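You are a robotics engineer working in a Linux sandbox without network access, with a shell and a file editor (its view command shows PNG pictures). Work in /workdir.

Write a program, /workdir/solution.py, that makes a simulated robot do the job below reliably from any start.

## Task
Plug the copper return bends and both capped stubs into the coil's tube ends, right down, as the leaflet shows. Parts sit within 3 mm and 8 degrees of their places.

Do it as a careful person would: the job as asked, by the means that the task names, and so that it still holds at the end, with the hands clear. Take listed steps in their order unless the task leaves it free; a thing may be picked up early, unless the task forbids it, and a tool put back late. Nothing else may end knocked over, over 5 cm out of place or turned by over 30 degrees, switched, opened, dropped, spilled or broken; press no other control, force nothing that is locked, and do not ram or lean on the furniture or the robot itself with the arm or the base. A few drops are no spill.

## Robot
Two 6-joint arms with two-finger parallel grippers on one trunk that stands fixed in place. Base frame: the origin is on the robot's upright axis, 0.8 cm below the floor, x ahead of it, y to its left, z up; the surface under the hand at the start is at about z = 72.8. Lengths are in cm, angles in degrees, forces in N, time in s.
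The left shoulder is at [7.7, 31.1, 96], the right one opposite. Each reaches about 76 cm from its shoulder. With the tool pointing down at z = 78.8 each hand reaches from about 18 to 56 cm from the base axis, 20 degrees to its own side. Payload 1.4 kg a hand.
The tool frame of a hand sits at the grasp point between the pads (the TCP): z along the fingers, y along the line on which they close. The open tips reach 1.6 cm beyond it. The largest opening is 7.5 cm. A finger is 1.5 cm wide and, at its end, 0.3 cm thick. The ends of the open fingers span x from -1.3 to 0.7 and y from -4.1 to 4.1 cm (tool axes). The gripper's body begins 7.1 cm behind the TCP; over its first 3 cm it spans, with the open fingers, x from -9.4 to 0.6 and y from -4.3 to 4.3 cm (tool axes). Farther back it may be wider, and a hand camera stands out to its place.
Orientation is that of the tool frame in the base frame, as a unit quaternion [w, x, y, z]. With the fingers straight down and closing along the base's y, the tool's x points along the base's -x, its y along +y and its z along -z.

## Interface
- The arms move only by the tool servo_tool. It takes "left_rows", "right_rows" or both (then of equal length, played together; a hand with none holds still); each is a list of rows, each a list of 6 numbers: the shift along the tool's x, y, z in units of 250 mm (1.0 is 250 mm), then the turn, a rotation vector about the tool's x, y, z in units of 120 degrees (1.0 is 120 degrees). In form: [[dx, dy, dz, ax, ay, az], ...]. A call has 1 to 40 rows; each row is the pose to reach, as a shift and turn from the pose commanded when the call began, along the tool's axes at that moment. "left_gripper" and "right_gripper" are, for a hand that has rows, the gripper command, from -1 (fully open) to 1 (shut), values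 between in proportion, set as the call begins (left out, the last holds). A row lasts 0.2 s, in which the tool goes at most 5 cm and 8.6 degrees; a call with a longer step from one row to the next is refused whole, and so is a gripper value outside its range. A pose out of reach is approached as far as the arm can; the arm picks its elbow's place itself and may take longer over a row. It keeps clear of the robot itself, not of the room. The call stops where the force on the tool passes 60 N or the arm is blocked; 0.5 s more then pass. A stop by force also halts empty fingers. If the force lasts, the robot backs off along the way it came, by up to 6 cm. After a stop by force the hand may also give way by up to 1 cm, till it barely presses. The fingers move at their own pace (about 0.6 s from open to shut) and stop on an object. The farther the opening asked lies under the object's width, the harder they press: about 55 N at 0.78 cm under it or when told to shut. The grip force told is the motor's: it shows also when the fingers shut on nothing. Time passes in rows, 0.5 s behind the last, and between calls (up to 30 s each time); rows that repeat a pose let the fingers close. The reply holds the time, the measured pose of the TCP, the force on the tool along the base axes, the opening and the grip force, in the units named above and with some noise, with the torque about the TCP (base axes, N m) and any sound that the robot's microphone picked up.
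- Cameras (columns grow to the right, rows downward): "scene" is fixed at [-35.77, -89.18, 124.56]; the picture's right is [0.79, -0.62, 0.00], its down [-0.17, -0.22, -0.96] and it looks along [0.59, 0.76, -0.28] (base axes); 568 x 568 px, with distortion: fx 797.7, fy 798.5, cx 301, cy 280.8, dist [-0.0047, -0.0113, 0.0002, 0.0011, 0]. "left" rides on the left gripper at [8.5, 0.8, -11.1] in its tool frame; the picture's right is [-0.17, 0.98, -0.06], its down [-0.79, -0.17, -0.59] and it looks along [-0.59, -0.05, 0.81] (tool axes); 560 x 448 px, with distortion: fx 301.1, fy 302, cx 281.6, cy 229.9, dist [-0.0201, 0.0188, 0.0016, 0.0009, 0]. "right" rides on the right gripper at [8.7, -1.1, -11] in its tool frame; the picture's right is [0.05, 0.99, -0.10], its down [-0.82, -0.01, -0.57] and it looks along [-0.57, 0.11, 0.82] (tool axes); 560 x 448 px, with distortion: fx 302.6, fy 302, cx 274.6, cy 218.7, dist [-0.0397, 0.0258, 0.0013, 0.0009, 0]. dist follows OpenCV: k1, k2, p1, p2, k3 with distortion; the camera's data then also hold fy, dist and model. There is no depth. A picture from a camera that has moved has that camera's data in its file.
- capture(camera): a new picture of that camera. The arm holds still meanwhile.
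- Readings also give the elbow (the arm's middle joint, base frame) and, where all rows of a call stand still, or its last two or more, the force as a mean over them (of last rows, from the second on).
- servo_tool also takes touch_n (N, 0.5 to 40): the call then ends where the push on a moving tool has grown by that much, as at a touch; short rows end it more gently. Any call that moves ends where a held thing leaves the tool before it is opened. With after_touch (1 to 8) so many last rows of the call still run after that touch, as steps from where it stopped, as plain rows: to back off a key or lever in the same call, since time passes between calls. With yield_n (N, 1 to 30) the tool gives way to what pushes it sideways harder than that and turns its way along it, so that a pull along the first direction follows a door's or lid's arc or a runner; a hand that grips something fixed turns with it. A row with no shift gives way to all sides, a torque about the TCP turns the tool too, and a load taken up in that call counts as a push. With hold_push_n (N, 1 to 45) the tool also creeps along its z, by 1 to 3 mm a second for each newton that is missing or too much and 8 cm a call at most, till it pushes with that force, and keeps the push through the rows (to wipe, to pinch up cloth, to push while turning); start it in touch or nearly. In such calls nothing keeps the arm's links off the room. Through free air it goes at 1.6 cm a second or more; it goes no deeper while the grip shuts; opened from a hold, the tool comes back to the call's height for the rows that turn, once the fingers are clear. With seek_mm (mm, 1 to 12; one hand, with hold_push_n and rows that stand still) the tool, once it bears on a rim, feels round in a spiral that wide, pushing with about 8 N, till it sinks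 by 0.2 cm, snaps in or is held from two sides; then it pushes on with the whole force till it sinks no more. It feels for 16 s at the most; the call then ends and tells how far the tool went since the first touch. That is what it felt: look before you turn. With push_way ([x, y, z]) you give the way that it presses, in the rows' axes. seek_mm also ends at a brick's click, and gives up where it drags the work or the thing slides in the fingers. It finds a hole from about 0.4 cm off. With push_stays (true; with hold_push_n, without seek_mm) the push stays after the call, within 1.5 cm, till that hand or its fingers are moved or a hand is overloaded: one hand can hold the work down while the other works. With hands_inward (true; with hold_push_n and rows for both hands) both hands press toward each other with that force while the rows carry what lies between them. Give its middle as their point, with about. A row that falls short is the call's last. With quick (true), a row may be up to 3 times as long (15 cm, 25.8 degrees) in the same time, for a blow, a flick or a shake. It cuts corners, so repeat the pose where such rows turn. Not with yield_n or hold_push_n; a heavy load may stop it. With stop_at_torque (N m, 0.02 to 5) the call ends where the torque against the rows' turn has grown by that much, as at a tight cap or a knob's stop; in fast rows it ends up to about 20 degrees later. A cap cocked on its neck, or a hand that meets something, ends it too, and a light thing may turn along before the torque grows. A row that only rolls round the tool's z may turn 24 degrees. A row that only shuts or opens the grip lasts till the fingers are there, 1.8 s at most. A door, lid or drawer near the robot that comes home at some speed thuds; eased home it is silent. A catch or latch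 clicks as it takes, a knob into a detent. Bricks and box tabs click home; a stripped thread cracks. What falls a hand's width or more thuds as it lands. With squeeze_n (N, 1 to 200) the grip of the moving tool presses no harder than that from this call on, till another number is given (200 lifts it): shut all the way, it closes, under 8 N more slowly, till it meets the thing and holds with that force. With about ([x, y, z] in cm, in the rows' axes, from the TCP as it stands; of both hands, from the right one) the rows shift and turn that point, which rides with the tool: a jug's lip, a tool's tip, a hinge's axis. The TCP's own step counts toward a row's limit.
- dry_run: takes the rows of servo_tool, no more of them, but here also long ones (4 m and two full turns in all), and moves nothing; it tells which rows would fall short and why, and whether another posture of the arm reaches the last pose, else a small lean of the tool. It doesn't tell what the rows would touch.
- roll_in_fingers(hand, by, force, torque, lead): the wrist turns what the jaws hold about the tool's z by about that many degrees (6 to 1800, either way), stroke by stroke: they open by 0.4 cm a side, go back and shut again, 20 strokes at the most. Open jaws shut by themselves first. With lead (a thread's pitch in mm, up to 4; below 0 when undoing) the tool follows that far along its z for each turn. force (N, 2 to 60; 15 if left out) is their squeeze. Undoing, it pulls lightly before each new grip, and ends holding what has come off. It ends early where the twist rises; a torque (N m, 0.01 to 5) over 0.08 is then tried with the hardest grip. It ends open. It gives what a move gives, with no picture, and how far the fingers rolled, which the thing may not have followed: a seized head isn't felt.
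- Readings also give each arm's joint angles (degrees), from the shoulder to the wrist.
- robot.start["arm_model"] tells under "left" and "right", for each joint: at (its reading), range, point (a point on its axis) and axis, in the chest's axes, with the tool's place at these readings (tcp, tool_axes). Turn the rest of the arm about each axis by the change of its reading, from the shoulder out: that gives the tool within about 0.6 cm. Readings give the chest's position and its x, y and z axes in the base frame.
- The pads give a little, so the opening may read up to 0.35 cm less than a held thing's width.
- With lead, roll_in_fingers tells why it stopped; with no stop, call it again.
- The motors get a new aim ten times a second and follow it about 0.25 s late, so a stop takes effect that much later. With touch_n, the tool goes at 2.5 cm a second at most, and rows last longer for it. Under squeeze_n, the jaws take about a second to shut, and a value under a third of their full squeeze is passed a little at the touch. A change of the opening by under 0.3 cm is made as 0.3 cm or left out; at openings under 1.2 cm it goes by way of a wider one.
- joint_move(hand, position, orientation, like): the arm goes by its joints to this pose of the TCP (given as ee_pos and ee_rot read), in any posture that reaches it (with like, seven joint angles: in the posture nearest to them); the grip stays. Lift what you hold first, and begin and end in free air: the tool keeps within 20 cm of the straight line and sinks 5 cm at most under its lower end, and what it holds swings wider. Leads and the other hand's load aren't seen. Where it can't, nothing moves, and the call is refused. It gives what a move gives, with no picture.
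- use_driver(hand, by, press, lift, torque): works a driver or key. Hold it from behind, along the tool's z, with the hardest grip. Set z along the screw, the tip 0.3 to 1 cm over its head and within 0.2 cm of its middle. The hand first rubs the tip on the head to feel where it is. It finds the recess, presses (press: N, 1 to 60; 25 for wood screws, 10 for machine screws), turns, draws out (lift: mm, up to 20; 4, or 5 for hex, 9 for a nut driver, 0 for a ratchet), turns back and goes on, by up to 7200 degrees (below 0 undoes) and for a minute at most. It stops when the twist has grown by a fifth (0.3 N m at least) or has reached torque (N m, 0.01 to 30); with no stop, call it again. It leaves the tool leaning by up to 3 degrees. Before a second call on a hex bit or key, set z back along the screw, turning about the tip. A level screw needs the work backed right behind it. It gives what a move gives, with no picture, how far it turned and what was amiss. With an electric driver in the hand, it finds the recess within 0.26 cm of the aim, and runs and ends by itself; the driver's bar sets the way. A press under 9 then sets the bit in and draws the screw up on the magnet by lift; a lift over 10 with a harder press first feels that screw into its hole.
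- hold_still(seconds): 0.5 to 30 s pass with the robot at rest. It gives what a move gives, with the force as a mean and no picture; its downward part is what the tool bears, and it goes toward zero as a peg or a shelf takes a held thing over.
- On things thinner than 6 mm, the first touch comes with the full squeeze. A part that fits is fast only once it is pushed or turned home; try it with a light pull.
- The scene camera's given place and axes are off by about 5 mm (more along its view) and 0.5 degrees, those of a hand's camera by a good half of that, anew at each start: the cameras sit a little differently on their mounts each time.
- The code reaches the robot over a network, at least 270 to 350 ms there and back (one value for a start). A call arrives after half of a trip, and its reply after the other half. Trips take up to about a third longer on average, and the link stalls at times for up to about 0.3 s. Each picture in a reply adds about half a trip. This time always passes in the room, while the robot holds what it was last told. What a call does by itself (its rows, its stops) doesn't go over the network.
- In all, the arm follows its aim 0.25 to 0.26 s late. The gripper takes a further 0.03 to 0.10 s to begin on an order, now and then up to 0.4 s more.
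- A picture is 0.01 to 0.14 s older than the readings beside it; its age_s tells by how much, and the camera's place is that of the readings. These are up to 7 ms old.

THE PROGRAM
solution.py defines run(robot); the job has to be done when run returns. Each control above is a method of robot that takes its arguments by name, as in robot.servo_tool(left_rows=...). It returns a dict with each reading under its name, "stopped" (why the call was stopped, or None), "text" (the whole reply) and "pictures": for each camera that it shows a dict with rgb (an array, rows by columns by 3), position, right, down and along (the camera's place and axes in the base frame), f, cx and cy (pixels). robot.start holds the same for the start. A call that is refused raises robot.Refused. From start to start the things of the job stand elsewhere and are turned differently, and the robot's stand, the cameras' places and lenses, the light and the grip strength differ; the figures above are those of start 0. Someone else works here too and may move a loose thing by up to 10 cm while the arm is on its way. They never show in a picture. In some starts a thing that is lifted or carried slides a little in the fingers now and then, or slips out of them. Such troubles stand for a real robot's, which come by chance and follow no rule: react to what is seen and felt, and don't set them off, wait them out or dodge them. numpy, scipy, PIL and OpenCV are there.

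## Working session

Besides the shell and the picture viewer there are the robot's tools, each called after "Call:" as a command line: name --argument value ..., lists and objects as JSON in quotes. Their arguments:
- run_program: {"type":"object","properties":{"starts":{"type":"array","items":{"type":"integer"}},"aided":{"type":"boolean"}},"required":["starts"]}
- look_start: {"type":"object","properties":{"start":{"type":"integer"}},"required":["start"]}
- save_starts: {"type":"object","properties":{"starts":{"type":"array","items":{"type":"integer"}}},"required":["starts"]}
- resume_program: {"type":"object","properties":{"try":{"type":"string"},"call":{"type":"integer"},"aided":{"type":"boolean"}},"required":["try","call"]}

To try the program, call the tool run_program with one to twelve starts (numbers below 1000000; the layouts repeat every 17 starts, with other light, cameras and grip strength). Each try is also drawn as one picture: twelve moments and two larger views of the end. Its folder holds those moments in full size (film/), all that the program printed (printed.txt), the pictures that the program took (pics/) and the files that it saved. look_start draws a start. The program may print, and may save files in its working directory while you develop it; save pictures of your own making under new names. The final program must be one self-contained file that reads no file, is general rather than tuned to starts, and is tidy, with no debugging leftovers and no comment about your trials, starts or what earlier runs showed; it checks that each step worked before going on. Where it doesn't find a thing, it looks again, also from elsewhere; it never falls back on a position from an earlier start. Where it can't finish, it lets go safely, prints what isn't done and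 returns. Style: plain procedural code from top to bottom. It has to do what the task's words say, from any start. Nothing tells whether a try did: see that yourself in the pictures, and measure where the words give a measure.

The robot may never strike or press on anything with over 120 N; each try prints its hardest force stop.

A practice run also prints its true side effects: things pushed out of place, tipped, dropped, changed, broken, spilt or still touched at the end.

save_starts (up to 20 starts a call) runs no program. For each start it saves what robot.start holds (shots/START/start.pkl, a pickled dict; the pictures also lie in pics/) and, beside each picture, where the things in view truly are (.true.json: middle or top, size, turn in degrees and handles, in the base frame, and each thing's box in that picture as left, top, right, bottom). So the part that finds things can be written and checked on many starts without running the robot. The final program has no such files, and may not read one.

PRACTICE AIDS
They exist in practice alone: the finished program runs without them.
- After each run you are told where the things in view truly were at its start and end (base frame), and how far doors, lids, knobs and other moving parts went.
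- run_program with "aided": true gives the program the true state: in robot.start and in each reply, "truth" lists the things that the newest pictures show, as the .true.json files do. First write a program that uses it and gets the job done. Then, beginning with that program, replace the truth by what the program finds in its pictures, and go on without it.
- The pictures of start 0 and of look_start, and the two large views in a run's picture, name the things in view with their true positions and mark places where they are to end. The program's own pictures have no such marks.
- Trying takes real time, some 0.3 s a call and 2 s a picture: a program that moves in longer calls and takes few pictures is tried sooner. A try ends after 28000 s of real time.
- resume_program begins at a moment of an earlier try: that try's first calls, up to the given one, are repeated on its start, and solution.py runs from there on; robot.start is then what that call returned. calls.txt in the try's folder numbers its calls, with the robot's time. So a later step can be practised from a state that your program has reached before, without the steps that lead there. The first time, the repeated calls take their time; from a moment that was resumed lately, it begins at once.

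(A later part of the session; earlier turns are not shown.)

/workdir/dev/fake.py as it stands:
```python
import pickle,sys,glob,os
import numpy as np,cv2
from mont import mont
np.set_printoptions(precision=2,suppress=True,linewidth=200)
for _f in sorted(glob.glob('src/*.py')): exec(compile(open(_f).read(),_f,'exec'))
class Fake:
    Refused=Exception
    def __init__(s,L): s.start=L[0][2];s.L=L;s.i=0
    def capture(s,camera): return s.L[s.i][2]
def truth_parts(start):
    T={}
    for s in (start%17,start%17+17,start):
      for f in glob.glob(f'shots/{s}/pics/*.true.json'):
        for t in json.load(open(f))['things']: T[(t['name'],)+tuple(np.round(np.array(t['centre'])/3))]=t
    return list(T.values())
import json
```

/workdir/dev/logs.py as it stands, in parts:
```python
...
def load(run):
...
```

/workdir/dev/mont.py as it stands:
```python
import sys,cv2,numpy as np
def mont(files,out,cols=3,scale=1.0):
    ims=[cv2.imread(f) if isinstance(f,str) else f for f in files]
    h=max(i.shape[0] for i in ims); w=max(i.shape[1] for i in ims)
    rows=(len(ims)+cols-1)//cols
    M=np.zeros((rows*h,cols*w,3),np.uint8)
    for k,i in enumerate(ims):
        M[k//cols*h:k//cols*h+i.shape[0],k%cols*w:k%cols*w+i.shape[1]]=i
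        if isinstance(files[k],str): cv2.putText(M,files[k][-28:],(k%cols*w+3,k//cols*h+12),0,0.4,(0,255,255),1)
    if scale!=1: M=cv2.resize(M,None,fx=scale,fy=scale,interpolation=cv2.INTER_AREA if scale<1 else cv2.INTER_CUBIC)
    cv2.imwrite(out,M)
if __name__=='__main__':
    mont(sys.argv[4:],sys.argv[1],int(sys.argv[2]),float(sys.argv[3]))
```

View /workdir/start0/pics/000_scene.png

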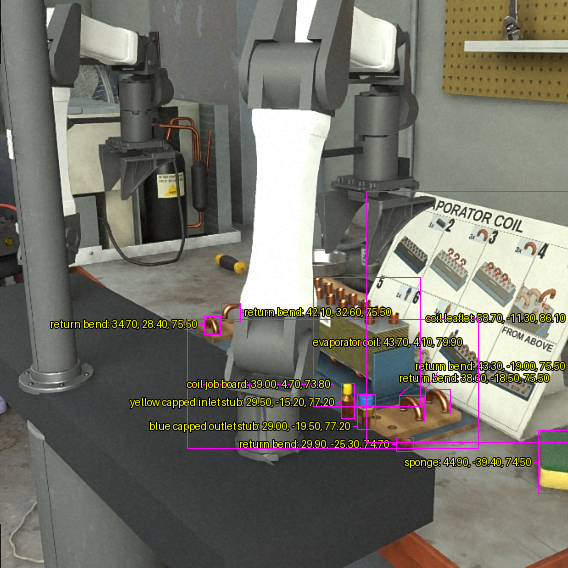

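```bash
cd /workdir && cat dev/sum.py; python3 dev/sum.py 7; cat shots/7/pics/000_scene.true.json | head -c 2500; ls shots/7/pics runs/005_start7 runs/005_start7/pics | head -40
```

```text
import json,glob,pickle,sys,os,numpy as np
for s in sorted(int(x) for x in os.listdir('shots')):
    if s<int(sys.argv[1]): continue
    d=json.load(open(f'shots/{s}/pics/000_scene.true.json'))
    o=f'{s}({s%17}): '
    for t in d['things']:
        c=t['centre']
        if t['name']=='return bend': o+=f"b({c[0]:.0f},{c[1]:.0f},{t['yaw']:.0f}{',T%d'%t['tilt'] if t['tilt'] else ''}) "
        elif 'stub' in t['name']: o+=f"{t['name'][0].upper()}({c[0]:.0f},{c[1]:.0f}{',T%d'%t['tilt'] if t['tilt'] else ''}) "
        elif 'evap' in t['name']: o+=f"C({c[0]:.0f},{c[1]:.0f},{t['yaw']:.0f},L{t['size'][0]}) "
    print(o)
7(7): b(40,15,-42) b(44,22,90) b(48,29,16) b(55,29,-26) b(44,-25,90) b(49,-25,90) b(54,-25,90) Y(36,-21) B(39,-28) C(51,-2,-90,L33.8) 
8(8): b(38,15,-117) b(42,28,87) b(36,35,-164) b(52,27,87) b(40,-18,87) b(44,-19,87) b(50,-26,-90,T13) Y(31,-13) B(31,-26) C(48,4,-93,L32.7) 
9(9): b(45,8,91) b(53,20,84) b(58,20,84) b(62,19,84) b(48,-26,84) b(53,-33,-37,T78) b(57,-27,84) Y(41,-21) B(40,-32) 
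10(10): b(28,11,-113,T14) b(35,11,-100) b(42,23,84) b(31,-16,-102) b(32,-32,-8,T91) b(37,-34,-77,T91) Y(24,-16) B(26,-21) C(43,-1,-96,L34.2) 
11(11): b(50,9,81) b(53,24,84) b(58,24,84) b(62,23,84) b(49,-19,165) b(50,-32,8,T91) b(57,-25,84) Y(43,-16) B(38,-23) 
12(12): b(35,11,144) b(42,17,-94) b(46,16,86) b(51,16,86) b(38,-30,86) b(40,-37,-84,T13) b(48,-38,6,T99) Y(32,-24) B(30,-37) C(47,-7,-94,L33.2) 
13(13): b(45,13,114) b(53,37,-45,T91) b(56,24,85) b(60,28,161) b(46,-25,85) b(53,-30,177) b(56,-26,85) Y(39,-20) B(41,-27) 
14(14): b(31,25,52,T14) b(37,40,95) b(42,40,95) b(40,48,-5) b(38,2,49) b(46,-13,3) b(50,-5,95) Y(34,-6) B(36,-14) C(46,18,-85,L32.4) 
15(15): b(36,2,-98) b(43,15,83) b(48,14,83) b(53,14,83) b(37,-32,83) b(42,-38,157) b(47,-34,83) Y(34,-25) B(30,-39) C(48,-10,-97,L33.8) 
16(16): b(42,8,114) b(50,20,84) b(55,20,84) b(60,19,84) b(45,-26,84) b(52,-34,176) b(55,-27,84) Y(42,-19) B(38,-23) 
17(0): b(35,28,83) b(42,33,-10) b(44,27,83) b(49,27,84) b(30,-25,-165) b(39,-18,83) b(43,-19,83) Y(30,-15) B(29,-20) C(44,4,-97,L32.7) 
18(1): b(41,5,-58) b(38,15,54) b(48,26,86) b(53,26,86) b(42,-27,-2) b(45,-21,86) b(49,-28,166) Y(33,-21) B(32,-24) C(49,3,-94,L33.6) 
19(2): b(38,27,95) b(42,27,95) b(47,28,95) b(52,28,95) b(44,-24,24) b(43,-29,-47) b(56,-18,95) Y(42,-12) B(39,-22) 
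20(3): b(30,31,12) b(35,37,96) b(40,37,96) b(46,43,-49,T14) b(41,-18,-11,T91) b(44,-10,96) b(49,-9,96) Y(32,-4) B(34,-15) C(44,14,-84,L33.4) 
21(4): b(45,29,-68) b(48,36,91) b(54,36,91) b(61,37,-87) b(50,-13,91) b(54,-13,91) b(61,-20,78) Y(40,-14) B(44,-17) 
22(5): b(41,30,75) b(45,30,-59) b(52,39,94) b(56,39,94) b(52,-15,-84) b(55,-7,94) b(61,-14,137) Y(43,-7) B(44,-13) C(56,16,-86,L32.9) 
23(6): b(39,16,85) b(40,22,-6) b(48,27,-41,T91) b(53,22,93,T14) b(40,-32,85) b(45,-33,85) b(50,-33,85) Y(36,-30) B(33,-37) C(50,-9,-95,L34.6) 
24(7): b(40,15,-42) b(44,22,90) b(48,29,16) b(55,29,-26) b(44,-25,90) b(49,-25,90) b(54,-25,90) Y(36,-21) B(39,-28) C(51,-2,-90,L33.8) 
25(8): b(38,15,-117) b(42,28,87) b(36,35,-164) b(52,27,87) b(40,-18,87) b(44,-19,87) b(50,-26,-90,T14) Y(31,-13) B(31,-26) C(48,4,-93,L32.7) 
26(9): b(45,8,91) b(53,20,84) b(58,20,84) b(62,19,84) b(48,-26,84) b(52,-32,-52,T14) b(57,-27,84) Y(41,-21) B(40,-32) 
27(10): b(28,11,-113,T14) b(35,11,-100) b(43,23,84) b(47,22,84) b(31,-16,-102) b(32,-32,-6,T91) b(38,-34,-46,T91) Y(24,-16) B(26,-21) C(43,-1,-96,L34.2) 
28(11): b(50,9,81) b(53,24,84) b(58,24,84) b(62,23,84) b(49,-19,165) b(51,-32,17,T91) b(57,-25,84) Y(43,-16) B(38,-23) 
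29(12): b(35,11,144) b(42,17,-94) b(46,16,86) b(51,16,86) b(38,-30,86) b(40,-37,-83,T13) b(48,-38,5,T91) Y(32,-24) B(30,-37) C(47,-7,-94,L33.2) 
30(13): b(45,13,114) b(51,38,-70,T91) b(60,28,161) b(46,-25,85) b(53,-30,177) b(56,-26,85) Y(39,-20) B(41,-27) 
31(14): b(31,25,53,T14) b(37,40,95) b(42,40,95) b(40,48,-5) b(38,2,49) b(46,-13,3) b(50,-5,95) Y(34,-6) B(36,-14) C(46,18,-85,L32.4) 
32(15): b(36,2,-98) b(43,15,83) b(48,14,83) b(53,14,83) b(37,-32,83) b(42,-38,157) b(47,-34,83) Y(34,-25) B(30,-39) C(48,-10,-97,L33.8) 
33(16): b(42,8,114) b(50,20,84) b(55,20,84) b(45,-26,84) b(52,-34,176) b(55,-27,84) Y(42,-19) B(38,-23) 
35(1): b(41,5,-58) b(38,15,54) b(48,26,86) b(53,26,86) b(42,-27,-2) b(45,-21,86) b(49,-28,166) Y(33,-21) B(32,-24) C(49,3,-94,L33.6) 
52(1): b(41,5,-58) b(38,15,54) b(48,26,86) b(53,26,86) b(42,-27,-2) b(45,-21,86) b(49,-28,166) Y(33,-21) B(32,-24) C(49,3,-94,L33.6) 
69(1): b(41,5,-58) b(38,15,54) b(48,26,86) b(53,26,86) b(42,-27,-2) b(45,-21,86) b(49,-28,166) Y(33,-21) B(32,-24) C(49,3,-94,L33.6) 
{"time_s": 0.0, "things": [{"name": "return bend", "centre": [40.3, 14.6, 75.4], "size": [4.9, 1.2, 3.8], "yaw": -42.0, "tilt": 0, "foot_top_z": [73.5, 77.3], "box": [184, 315, 215, 341]}, {"name": "return bend", "centre": [44.2, 22.4, 75.4], "size": [4.9, 1.2, 3.8], "yaw": 90.0, "tilt": 0, "foot_top_z": [73.5, 77.3], "box": [198, 297, 214, 319]}, {"name": "return bend", "centre": [48.3, 28.9, 74.5], "size": [4.9, 1.2, 3.8], "yaw": 16.0, "tilt": 0, "foot_top_z": [72.6, 76.4], "box": [206, 289, 228, 305]}, {"name": "return bend", "centre": [54.7, 29.3, 74.5], "size": [4.9, 1.2, 3.8], "yaw": -26.0, "tilt": 0, "foot_top_z": [72.6, 76.4], "box": [235, 287, 242, 302]}, {"name": "return bend", "centre": [44.0, -25.3, 75.4], "size": [4.9, 1.2, 3.8], "yaw": 90.0,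 "tilt": 0, "foot_top_z": [73.5, 77.3], "box": [344, 421, 375, 459]}, {"name": "return bend", "centre": [48.9, -25.3, 75.4], "size": [4.9, 1.2, 3.8], "yaw": 90.0, "tilt": 0, "foot_top_z": [73.5, 77.3], "box": [382, 412, 415, 448]}, {"name": "return bend", "centre": [53.8, -25.3, 75.4], "size": [4.9, 1.2, 3.8], "yaw": 90.0, "tilt": 0, "foot_top_z": [73.5, 77.3], "box": [418, 402, 451, 438]}, {"name": "yellow capped inlet stub", "centre": [36.2, -20.7, 77.1], "size": [1.8, 1.8, 7.2], "yaw": -159.0, "tilt": 0, "foot_top_z": [73.5, 80.7], "box": [264, 389, 282, 455]}, {"name": "blue capped outlet stub", "centre": [39.2, -27.5, 77.1], "size": [2.4, 2.1, 7.2], "yaw": -22.0, "tilt": 0, "foot_top_z": [73.5, 80.7], "box": [318, 408, 342, 472]}, {"name": "evaporator coil", "centre": [51.4, -1.5, 80.0], "size": [33.8, 9.7, 12.9], "yaw": -90.0, "tilt": 0, "foot_top_z": [73.5, 86.4], "box": [236, 253, 414, 422]}, {"name": "coil job board", "centre": [46.5, -1.5, 73.6], "size": [58.4, 21.4, 1.9], "yaw": -90.0, "tilt": 0, "foot_top_z": [72.6, 74.6], "box": [150, 301, 491, 510]}, {"name": "coil leaflet", "centre": [68.0, -15.0, 85.9], "size": [42.0, 19.3, 26.5], "yaw": -90.0, "tilt": 0, "foot_top_z": [72.6, 99.2], "box": [355, 166, 577, 480]}]}runs/005_start7:
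calls.txt
film
film.png
log.pkl
pics
printed.txt
solution.py

runs/005_start7/pics:
000_left.json
000_left.png
000_right.json
000_right.png
000_scene.json
000_scene.png
005_left.json
005_left.png
007_left.json
007_left.png
009_left.json
009_left.png
012_left.json
012_left.png
014_left.json
014_left.png
016_left.json
016_left.png
019_left.json
019_left.png
021_left.json
021_left.png
023_left.json
023_left.png
026_left.json
026_left.png
028_left.json
028_left.png
030_left.json
030_left.png
```

```bash
cd /workdir && cat > dev/t11.py <<'E'
from fake import *
V=pickle.load(open('v/views.pkl','rb'))
mont([v['rgb'][...,::-1] for h in('left','right') for v in V[7,h]],'v/a.png',4,0.8)
E
OMP_NUM_THREADS=1 python3 dev/t11.py; cat runs/005_start7/solution.py | tail -50
```

```text
    LOG.append(('start',{},robot.start,dict(S['q']),0))
def show(h,tag=''):
    r=S['r'];extra=[l for l in r['text'].split('\n') if not l.startswith(('left_','right_','time','chest','left joints','right joints'))]
    print(len(LOG)-1,tag,h[0],r[h+'_ee_pos'],'dq',np.degrees(S['q'][h]-qread(r,h)),'F',r[h+'_force'],'op',r[h+'_opening'],r[h+'_finger_force'],r['stopped'] or '',extra or '')
def play(h,qs,**k):
    m=S['m'][h];T0=inv(fk(m,S['q'][h])[0]);rows=[]
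    for q in qs:
        D=T0@fk(m,q)[0];rows.append([float(x) for x in np.r_[D[:3,3]/25,np.degrees(lg(D[:3,:3]))/120]])
    S['q'][h]=qs[-1].copy()
    if 'grip' in k: k[h+'_gripper']=1-k.pop('grip')/3.75
    r=call('servo_tool',**{h+'_rows':rows},**k); show(h); return r
def go(h,p,R,step=4.,hold=0,**k):
    m=S['m'][h];q=S['q'][h];T0=fk(m,q)[0];e=err(TT(R,p),T0)
    n=int(max(1,np.ceil(np.linalg.norm(e[:3])/step),np.ceil(np.degrees(np.linalg.norm(e[3:]))/8)))
    qs=[]
    for i in range(n):
        a=(i+1)/n;q,ok=ik(m,TT(rv(e[3:]*a)@T0[:3,:3],T0[:3,3]+a*e[:3]),q,0.05)
        if not ok or q[2]<0.3: print('unreachable',p); return None
        qs.append(q)
    return play(h,qs+[q]*hold,**k)
def cap(c): return call('capture',camera=c)
def dump(): pickle.dump(LOG,open('log.pkl','wb'))
def run(robot):
    init(robot)
    rng=np.random.default_rng(0)
    try:
        T={t['name']:t for t in robot.start['truth']}
        c=np.array(T['evaporator coil']['centre'])
        go('left',[26,42,98],Ry(-10)@DOWN);go('right',[26,-42,98],Ry(-10)@DOWN)
        for h,s in(('left',1),('right',-1)):
            for yaw in (0,0,0,40,80,100,60,20,-30,-70,-100,-80,-50,0):
                n=0
                for k in range(60):
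                    tilt=rng.uniform(0,45);R=Rz(-s*rng.uniform(0,25))@Ry(-tilt)@Rx(rng.uniform(-15,15))@Rz(yaw+s*12)@DOWN
                    p=c*[1,1,0]+[0,s*rng.uniform(-2,8),86]-R@[-0.42,0,0.9]*rng.uniform(7,16)+R@[-2,0,0]
                    if p[2]<92 or p[0]>c[0]+2: continue
                    if go(h,p,R): cap(h);n+=1
                    if n==3:break
            go(h,[34,s*20,95],Ry(-20)@DOWN)
            if h=='left':
                b=np.array(robot.start['truth'][0]['centre'])
            else: b=np.array(T['yellow capped inlet stub']['centre'])+[0,-1.5,1]
            for yaw,tilt in((0,15),(35,25),(-35,25)):
                go(h,b+[0,0,8],Rz(yaw)@Ry(-tilt)@DOWN);cap(h)
            for g in (5,3,1.2,0,7.5):
                play(h,[S['q'][h]]*3,grip=g);cap(h)
            go(h,[34,s*20,95],Ry(-20)@DOWN)
            go(h,[26,s*42,98],Ry(-10)@DOWN)
    finally:
        dump()
```

View /workdir/v/a.png

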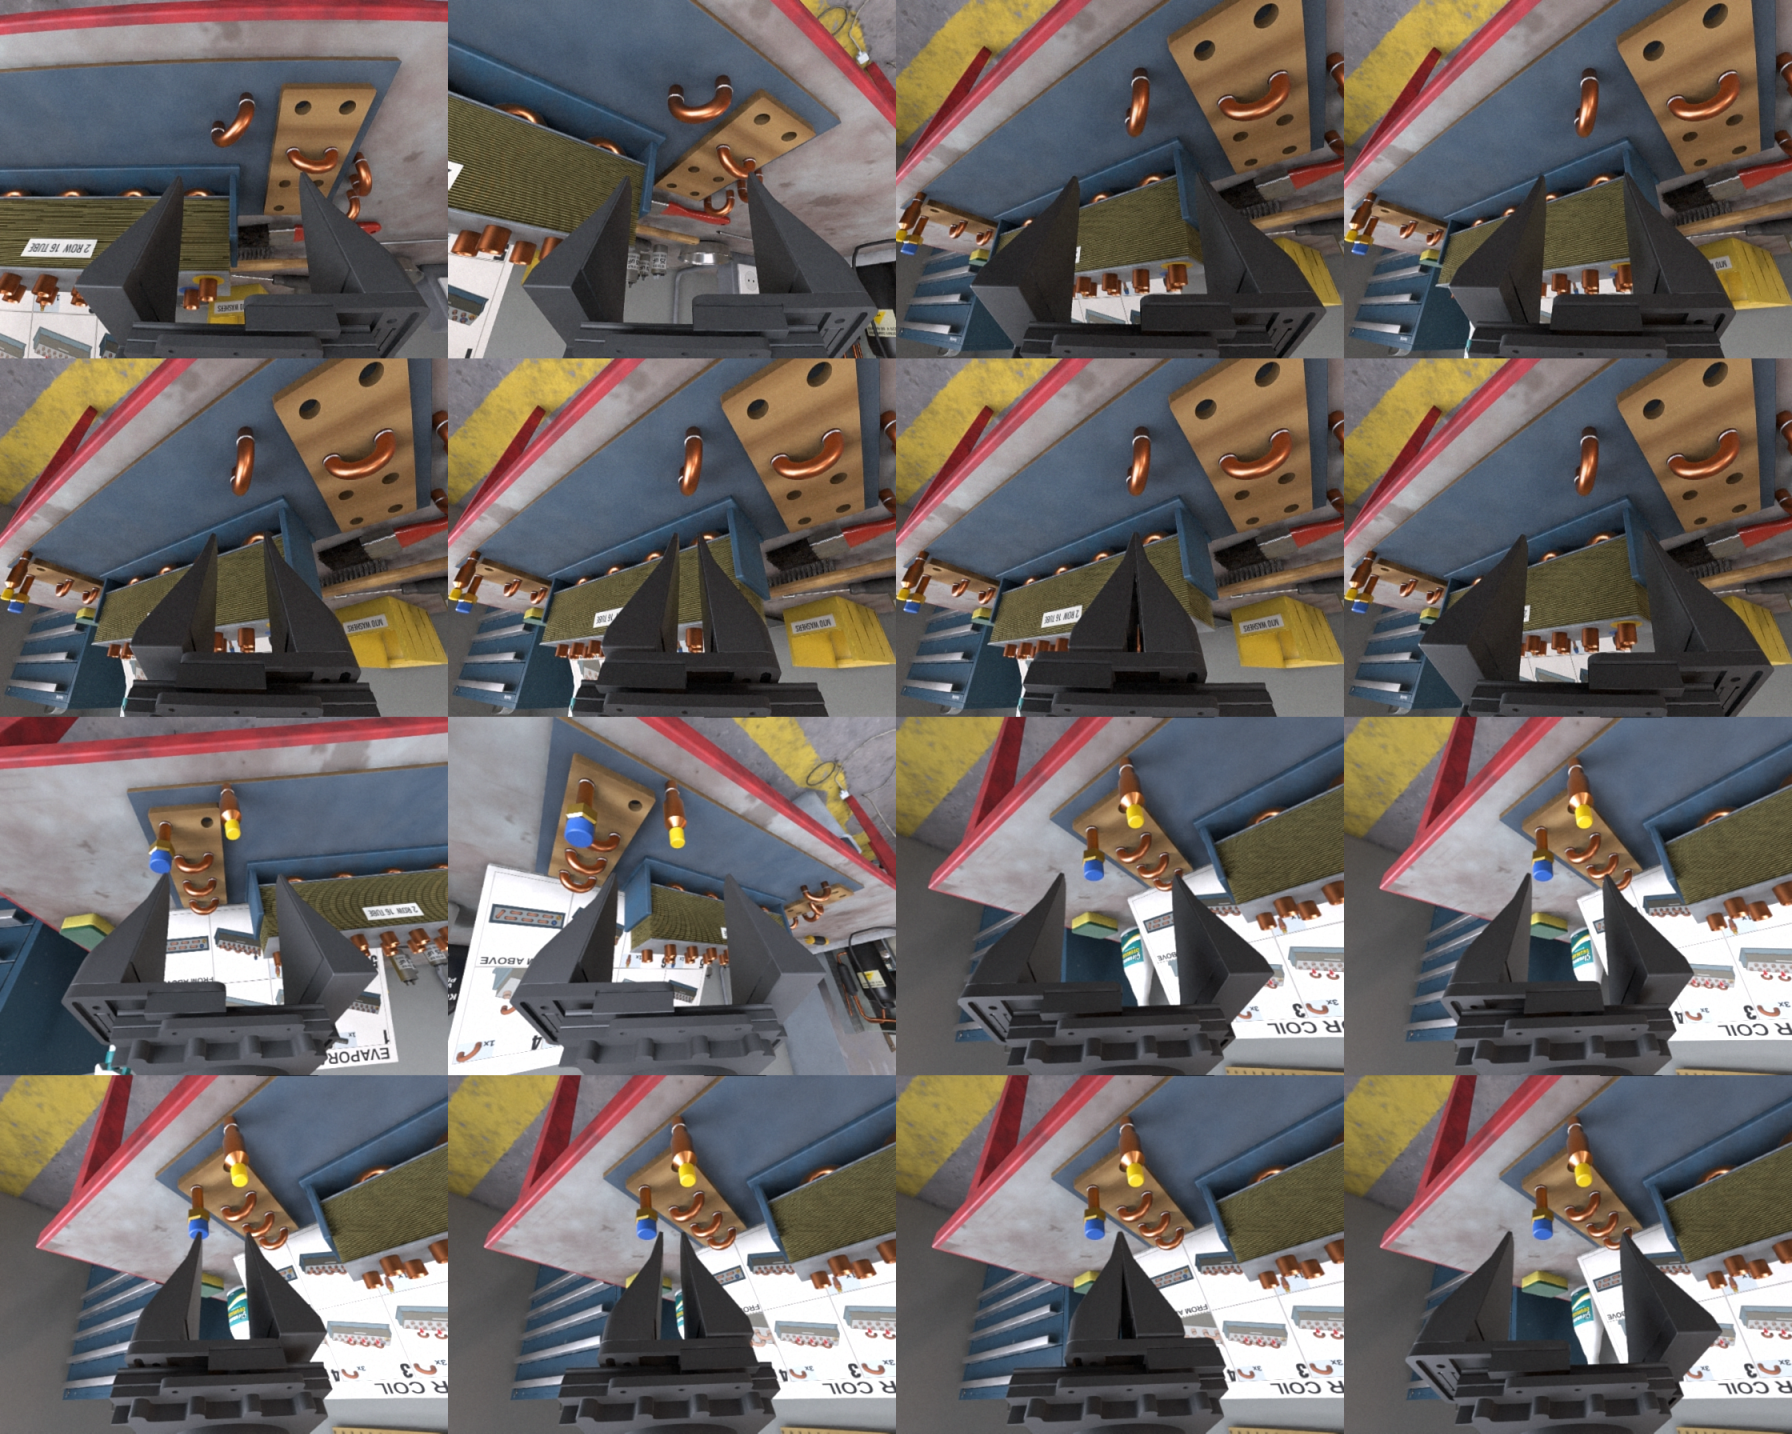

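```bash
cd /workdir && cat > dev/t12.py <<'E'
import json,glob,numpy as np,collections
np.set_printoptions(precision=1,suppress=True,linewidth=200)
D=collections.defaultdict(list)
for s in range(17):
    T={}
    for ss in (s,s+17):
      for f in glob.glob(f'shots/{ss}/pics/*.true.json'):
        for t in json.load(open(f))['things']: T[t['name']+str(np.round(np.array(t['centre'][:2])/4)) if 'brush' in t['name'] else t['name']]=t
    b=T['coil job board'];yaw=np.radians(b['yaw']+90);R=np.array([[np.cos(yaw),-np.sin(yaw)],[np.sin(yaw),np.cos(yaw)]]);c=np.array(b['centre'][:2])+R@[4.8,0]
    print(s,c,b['yaw']+90,'J1',(np.array([6,30])-c)@R,(np.array([6,-30])-c)@R)
    for n,t in T.items():
        if 'bend' in n or 'stub' in n or 'evap' in n or 'board' in n: continue
        D[t['name']].append(np.r_[s,(np.array(t['centre'][:2])-c)@R,t['size'],t['yaw']-b['yaw']-90])
for n,v in D.items():
    v=np.array(v);print(n,len(v),v.min(0)[1:],v.max(0)[1:])
    if n=='sponge':print(v[:,[0,1,2,6]].T)
E
python3 dev/t12.py; tail -30 runs/005_start7/printed.txt | cut -c1-220; python3 - <<'E'
import pickle
L=pickle.load(open('/workdir/runs/005_start7/log.pkl','rb'))
print(L[1][2]['text']); print(L[1][2].keys()); print(L[0][2]['arm_model']['right'])
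E
```

```text
0 [43.8  4.1] -7.0 J1 [-40.6  21.1] [-33.3 -38.5]
168  r [43.7, -5.51, 96.86] dq [ 0.39 -1.04  1.07 -3.65  0.73  0.79] F [2.0, 1.3, 0.9] op 7.5 0.1  
unreachable [52.29 -0.42 99.65]
unreachable [51.37 -3.08 94.11]
unreachable [49.72  2.31 99.55]
unreachable [43.83 -3.52 97.04]
unreachable [44.43  2.83 95.59]
170  r [49.86, -4.95, 95.89] dq [-0.66  1.44 -1.89  3.91 -1.59 -1.09] F [-3.0, -1.3, -2.2] op 7.5 0.0  
172  r [44.76, -7.98, 95.0] dq [ 0.5  -1.05  1.21 -3.36  1.19 -2.05] F [3.4, 0.1, 0.9] op 7.5 0.0  
174  r [46.48, -3.32, 99.01] dq [ 0.32  1.26 -1.62  2.85 -0.96  1.21] F [-3.8, -1.7, -1.6] op 7.5 0.1  
unreachable [47.32  0.65 95.72]
unreachable [43.46 -1.93 95.87]
176  r [42.07, -4.48, 94.26] dq [ 0.53 -1.53  1.5  -5.08  1.08 -0.7 ] F [2.8, 0.9, 0.2] op 7.5 0.0  
178  r [45.35, -1.12, 92.8] dq [ 0.43  1.41 -1.57  2.18  2.22 -1.3 ] F [-2.4, -2.3, -1.4] op 7.5 0.1  
180  r [43.91, -5.07, 91.14] dq [-0.38 -1.49  1.08 -2.97 -3.   -1.31] F [3.2, 1.1, -0.1] op 7.5 0.1  
182  r [49.23, -4.55, 93.24] dq [ 0.59  1.54 -1.56  1.84  0.87  1.27] F [-4.8, -2.7, -2.0] op 7.5 0.1  
184  r [46.16, -6.42, 98.36] dq [-0.67  1.54 -1.55  1.87 -1.42 -2.79] F [-6.8, -2.7, -2.9] op 7.5 0.0  
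186  r [45.32, -5.01, 97.78] dq [ 0.11  1.18  0.49 -0.75  2.06  1.46] F [0.1, 1.1, 1.2] op 7.5 0.2  
unreachable [47.61 -4.53 97.83]
188  r [39.6, -0.26, 93.92] dq [ 0.08 -1.5   1.25 -2.99  3.29  1.69] F [2.2, 3.3, 0.9] op 7.5 0.1  
190  r [34.99, -19.75, 95.0] dq [-0.55 -1.46  1.19  0.96 -1.94 -1.89] F [1.7, 0.9, -0.4] op 7.5 0.1  
191  r [35.66, -22.06, 86.72] dq [-0.96  1.11  0.35 -2.01 -1.27 -1.43] F [0.2, 0.2, 1.0] op 7.5 0.0  
193  r [35.91, -22.15, 85.78] dq [-0.83 -1.16  0.9  -1.42 -1.96 -2.69] F [3.3, 1.7, 1.0] op 7.5 0.1  
195  r [35.98, -22.26, 86.03] dq [ 0.55  1.11 -1.44  1.71  1.51  2.84] F [-2.6, -1.9, -1.5] op 7.5 0.0  
197  r [35.89, -22.4, 86.02] dq [ 0.55  0.71 -1.04  0.51  0.81  0.74] F [-2.6, -2.5, 0.0] op 5.0 0.0  
199  r [35.9, -22.36, 86.02] dq [ 0.55  0.71 -1.04  0.51  0.81  0.44] F [-2.2, -1.7, -0.9] op 3.0 0.1  
201  r [35.9, -22.36, 86.03] dq [ 0.55  0.71 -1.04  0.51  0.81  0.54] F [-0.7, -1.9, 0.1] op 1.2 0.1  
203  r [35.9, -22.37, 86.03] dq [ 0.55  0.71 -1.04  0.51  0.81  0.54] F [-1.6, -1.2, -0.7] op 0.0 41.9  
205  r [35.9, -22.37, 86.03] dq [ 0.55  0.71 -1.04  0.51  0.81  0.54] F [-2.1, -1.7, 0.2] op 7.5 0.0  
207  r [34.49, -20.28, 94.19] dq [ 0.35 -0.86 -1.1   2.06 -1.54 -2.19] F [0.8, -0.2, -0.9] op 7.5 0.0  
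208  r [25.98, -41.77, 97.78] dq [-0.9   1.05 -1.44  1.44 -1.36 -3.33] F [-1.4, 0.9, -2.0] op 7.5 0.0  
time: 1.1
left_ee_pos: [25.28, 41.85, 98.33]
left_ee_rot: [0.069, -0.005, 0.998, 0.003]
left_force: [1.9, -0.2, 1.5]
left_moment: [0.02, -0.02, 0.04]
left_opening: 7.5
left_finger_force: 0.1
left_joint angles: [-28.9, -8.2, 0.0, 110.5, 70.5, 86.5, -28.1]
left_elbow: [4.5, 29.19, 122.1]
right_ee_pos: [32.3, -22.63, 99.75]
right_ee_rot: [-0.002, -0.002, 1.0, 0.007]
right_force: [-0.2, -0.5, 0.1]
right_moment: [-0.03, 0.0, 0.0]
right_opening: 7.5
right_finger_force: 0.0
right_joint angles: [13.1, 9.7, 0.0, 90.1, 80.3, 89.2, 12.9]
right_elbow: [12.29, -28.52, 122.0]
left joints allow a turn about the tool's z of: [90.0, -160.0]
chest position: [0.0, -0.02, 96.0]
chest axes: [[1.0, 0.0, 0.0001], [0.0, 1.0, 0.0], [-0.0001, 0.0, 1.0]]
dict_keys(['stopped', 'text', 'time', 'left_ee_pos', 'left_ee_rot', 'left_force', 'left_moment', 'left_opening', 'left_finger_force', 'left_joint angles', 'left_elbow', 'right_ee_pos', 'right_ee_rot', 'right_force', 'right_moment', 'right_opening', 'right_finger_force', 'right_joint angles', 'right_elbow', "left joints allow a turn about the tool's z of", 'chest position', 'chest axes', 'truth', 'pictures'])
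{'at': [13.17, 9.68, 0.0, 90.11, 80.28, 89.2, 12.89], 'range': [[-148.0, 173.0], [-88.0, 118.0], [0.0, 0.0], [2.0, 175.0], [-88.0, 88.0], [2.0, 178.0], [-118.0, 118.0]], 'point': [[6.0, -30.0, -4.09], [7.95, -29.54, 0.0], [7.95, -29.54, 0.0], [12.27, -28.53, 26.02], [36.77, -22.8, 27.77], [40.61, -21.9, 20.37], [36.75, -22.76, 16.84]], 'axis': [[0.0, 0.0, 1.0], [-0.2278, 0.9737, 0.0], [0.0, 0.0, 0.0], [-0.2278, 0.9737, 0.0], [-0.2278, 0.9737, 0.0], [-0.9737, -0.2278, 0.0013], [-0.0044, 0.0133, -0.9999]], 'slides': [False, False, False, False, False, False, False], 'tcp': [32.29, -22.6, 3.76], 'tool_axes': [[-1.0, -0.005, 0.0044], [-0.0049, 0.9999, 0.0133], [-0.0044, 0.0133, -0.9999]]}Traceback (most recent call last):
  File "/workdir/dev/t12.py", line 13, in <module>
    D[t['name']].append(np.r_[s,(np.array(t['centre'][:2])-c)@R,t['size'],t['yaw']-b['yaw']-90])
                                                                ~^^^^^^^^
KeyError: 'size'
```

```bash
cd /workdir && sed -i "s/t\['size'\],t\['yaw'\]-/t.get('size',[0,0,0]),t.get('yaw',0)-/; s/np.array(t\['centre'\]\[:2\])-c/np.array(t.get('centre',t.get('top',[0,0]))[:2])-c/" dev/t12.py && python3 dev/t12.py
```

```text
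0 [43.8  4.1] -7.0 J1 [-40.6  21.1] [-33.3 -38.5]
1 [49.   2.8] -4.0 J1 [-44.8  24.2] [-40.6 -35.7]Traceback (most recent call last):
  File "/workdir/dev/t12.py", line 9, in <module>
    b=T['coil job board'];yaw=np.radians(b['yaw']+90);R=np.array([[np.cos(yaw),-np.sin(yaw)],[np.sin(yaw),np.cos(yaw)]]);c=np.array(b['centre'][:2])+R@[4.8,0]
      ~^^^^^^^^^^^^^^^^^^
KeyError: 'coil job board'
```

```bash
cd /workdir && sed -i "s/    b=T\['coil job board'\]/    if 'coil job board' not in T: continue\n    b=T['coil job board']/" dev/t12.py && python3 dev/t12.py
```

```text
0 [43.8  4.1] -7.0 J1 [-40.6  21.1] [-33.3 -38.5]
1 [49.   2.8] -4.0 J1 [-44.8  24.2] [-40.6 -35.7]
3 [44.5 14.2] 6.0 J1 [-36.6  19.7] [-42.9 -39.9]
5 [55.7 16. ] 4.0 J1 [-48.6  17.4] [-52.8 -42.5]
6 [49.5 -8.9] -5.0 J1 [-46.7  35. ] [-41.5 -24.8]
7 [51.3 -1.5] 0.0 J1 [-45.3  31.5] [-45.3 -28.5]
8 [48.1  4.1] -3.0 J1 [-43.4  23.6] [-40.2 -36.3]
10 [42.6 -1.3] -6.0 J1 [-39.6  27.3] [-33.4 -32.4]
12 [46.9 -7.1] -4.0 J1 [-43.4  34.2] [-39.2 -25.7]
14 [46.1 17.7] 5.0 J1 [-38.9  15.7] [-44.1 -44. ]
15 [47.5 -9.8] -7.0 J1 [-46.   34.4] [-38.7 -25.1]
coil leaflet 9 [ 15.3 -13.6  42.   19.3  26.5 -90. ] [ 16.7 -12.2  42.   19.3  26.5 -90. ]
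sponge 8 [  6.4 -47.9   0.    0.    0.   -6. ] [ 12.8 -40.5   0.    0.    0.    7. ]
[[  0.    1.    3.    8.   10.   12.   14.   15. ]
 [  6.4  10.5   6.5  12.8  10.7  11.7   9.    7.8]
 [-43.1 -47.9 -41.6 -46.4 -42.7 -41.2 -44.5 -40.5]
 [  7.    4.   -6.    3.    6.    4.   -5.    7. ]]
paint brush 5 [ 10.6  26.5  20.5   4.8   1.6 -91. ] [ 12.2  27.5  23.6   5.5   1.8 -77. ]
wire brush 3 [ 19.4  22.9  24.8   2.8   3.8 -90. ] [ 20.7  23.1  27.4   3.1   4.1 -75. ]
degreaser spray trigger 2 [ 26.7 -44.2   0.    0.    0.    4. ] [ 31.1 -42.    0.    0.    0.    6. ]
```

```bash
cd /workdir && python3 - <<'E'
import json,numpy as np
np.set_printoptions(precision=1,suppress=True)
c=json.load(open('start0/pics/000_scene.json'));print({k:v for k,v in c.items() if k!='things'})
p=np.array(c['position']);ray=lambda u,v:np.array(c['along'])+np.array(c['right'])*(u-c['cx'])/c['f']+np.array(c['down'])*(v-c['cy'])/c['f']
r=ray(270,437);t=(np.array([6,-30])-p[:2])@r[:2]/(r[:2]@r[:2]);z=(p+t*r)[2];print(p+t*r)
for uv in((433,478),(68,272),(260,567),(55,378),(150,318)):
    r=ray(*uv);print(uv,p+r*(z-p[2])/r[2])
E
python3 dev/mont.py v/a.png 3 1 shots/{3,7,10,12,15,8}/pics/000_scene.png
```

```text
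{'position': [-35.77, -89.18, 124.56], 'right': [0.787, -0.617, 0.0], 'down': [-0.1741, -0.222, -0.9594], 'along': [0.5919, 0.755, -0.2821], 'f': 797.7, 'cx': 301.0, 'cy': 280.8, 'fy': 798.5, 'dist': [-0.0047, -0.0113, 0.0002, 0.0011, 0], 'model': 'radial', 'age_s': 0.063}
[  6.4 -30.3  86.9]
(433, 478) [ 13.4 -45.9  86.9]
(68, 272) [14.7 40.7 86.9]
(260, 567) [ -6.4 -46.7  86.9]
(55, 378) [-4.8 -2.6 86.9]
(150, 318) [14.3 10.  86.9]
```

View /workdir/v/a.png

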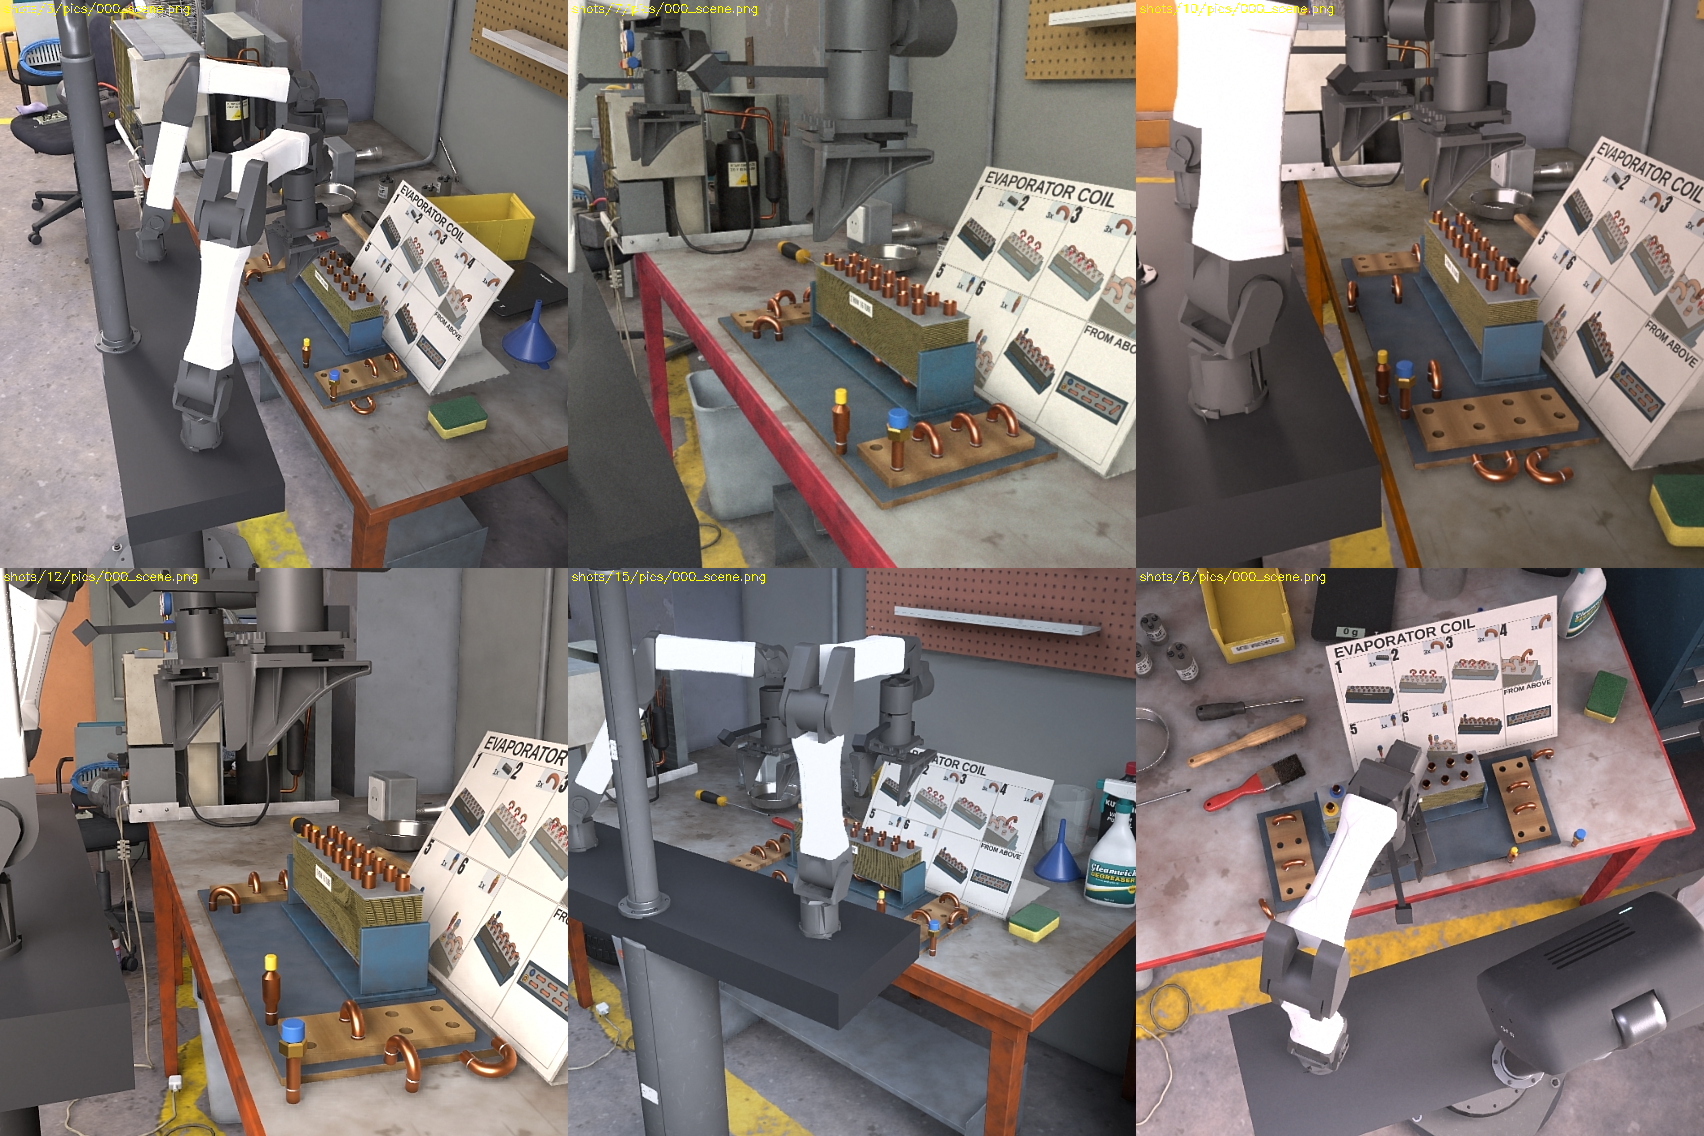

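```bash
cd /workdir && sed -n '/^def run/,$p' solution.py; cut -c1-200 runs/008_start4/printed.txt | grep -v "dq" | head -70
```

```text
def run(robot):
    init(robot);rng=np.random.default_rng(1)
    try:
        go('left',[26,42,98],Ry(-10)@DOWN)
        h='right'
        go(h,[30,-45,98],Ry(-20)@DOWN)
        go(h,[40,-70,92],Rz(-50)@Ry(-35)@Rz(70)@DOWN,hold=3)
        q0=qfine(h);u=np.radians([.4,1.4,1.1,1,1.1,.8])
        for i in range(130):
            q=qfine(h);sg=np.sign(q0-q+rng.normal(0,.015,6))
            if i<80: play(h,[q,q+u*sg*rng.uniform(.7,2.8,6),q],quick=True)
            else: play(h,[q+sg*(u*.7+np.radians(rng.uniform(0,1.5,6)))]*3,quick=True)
    finally:
        dump()
```

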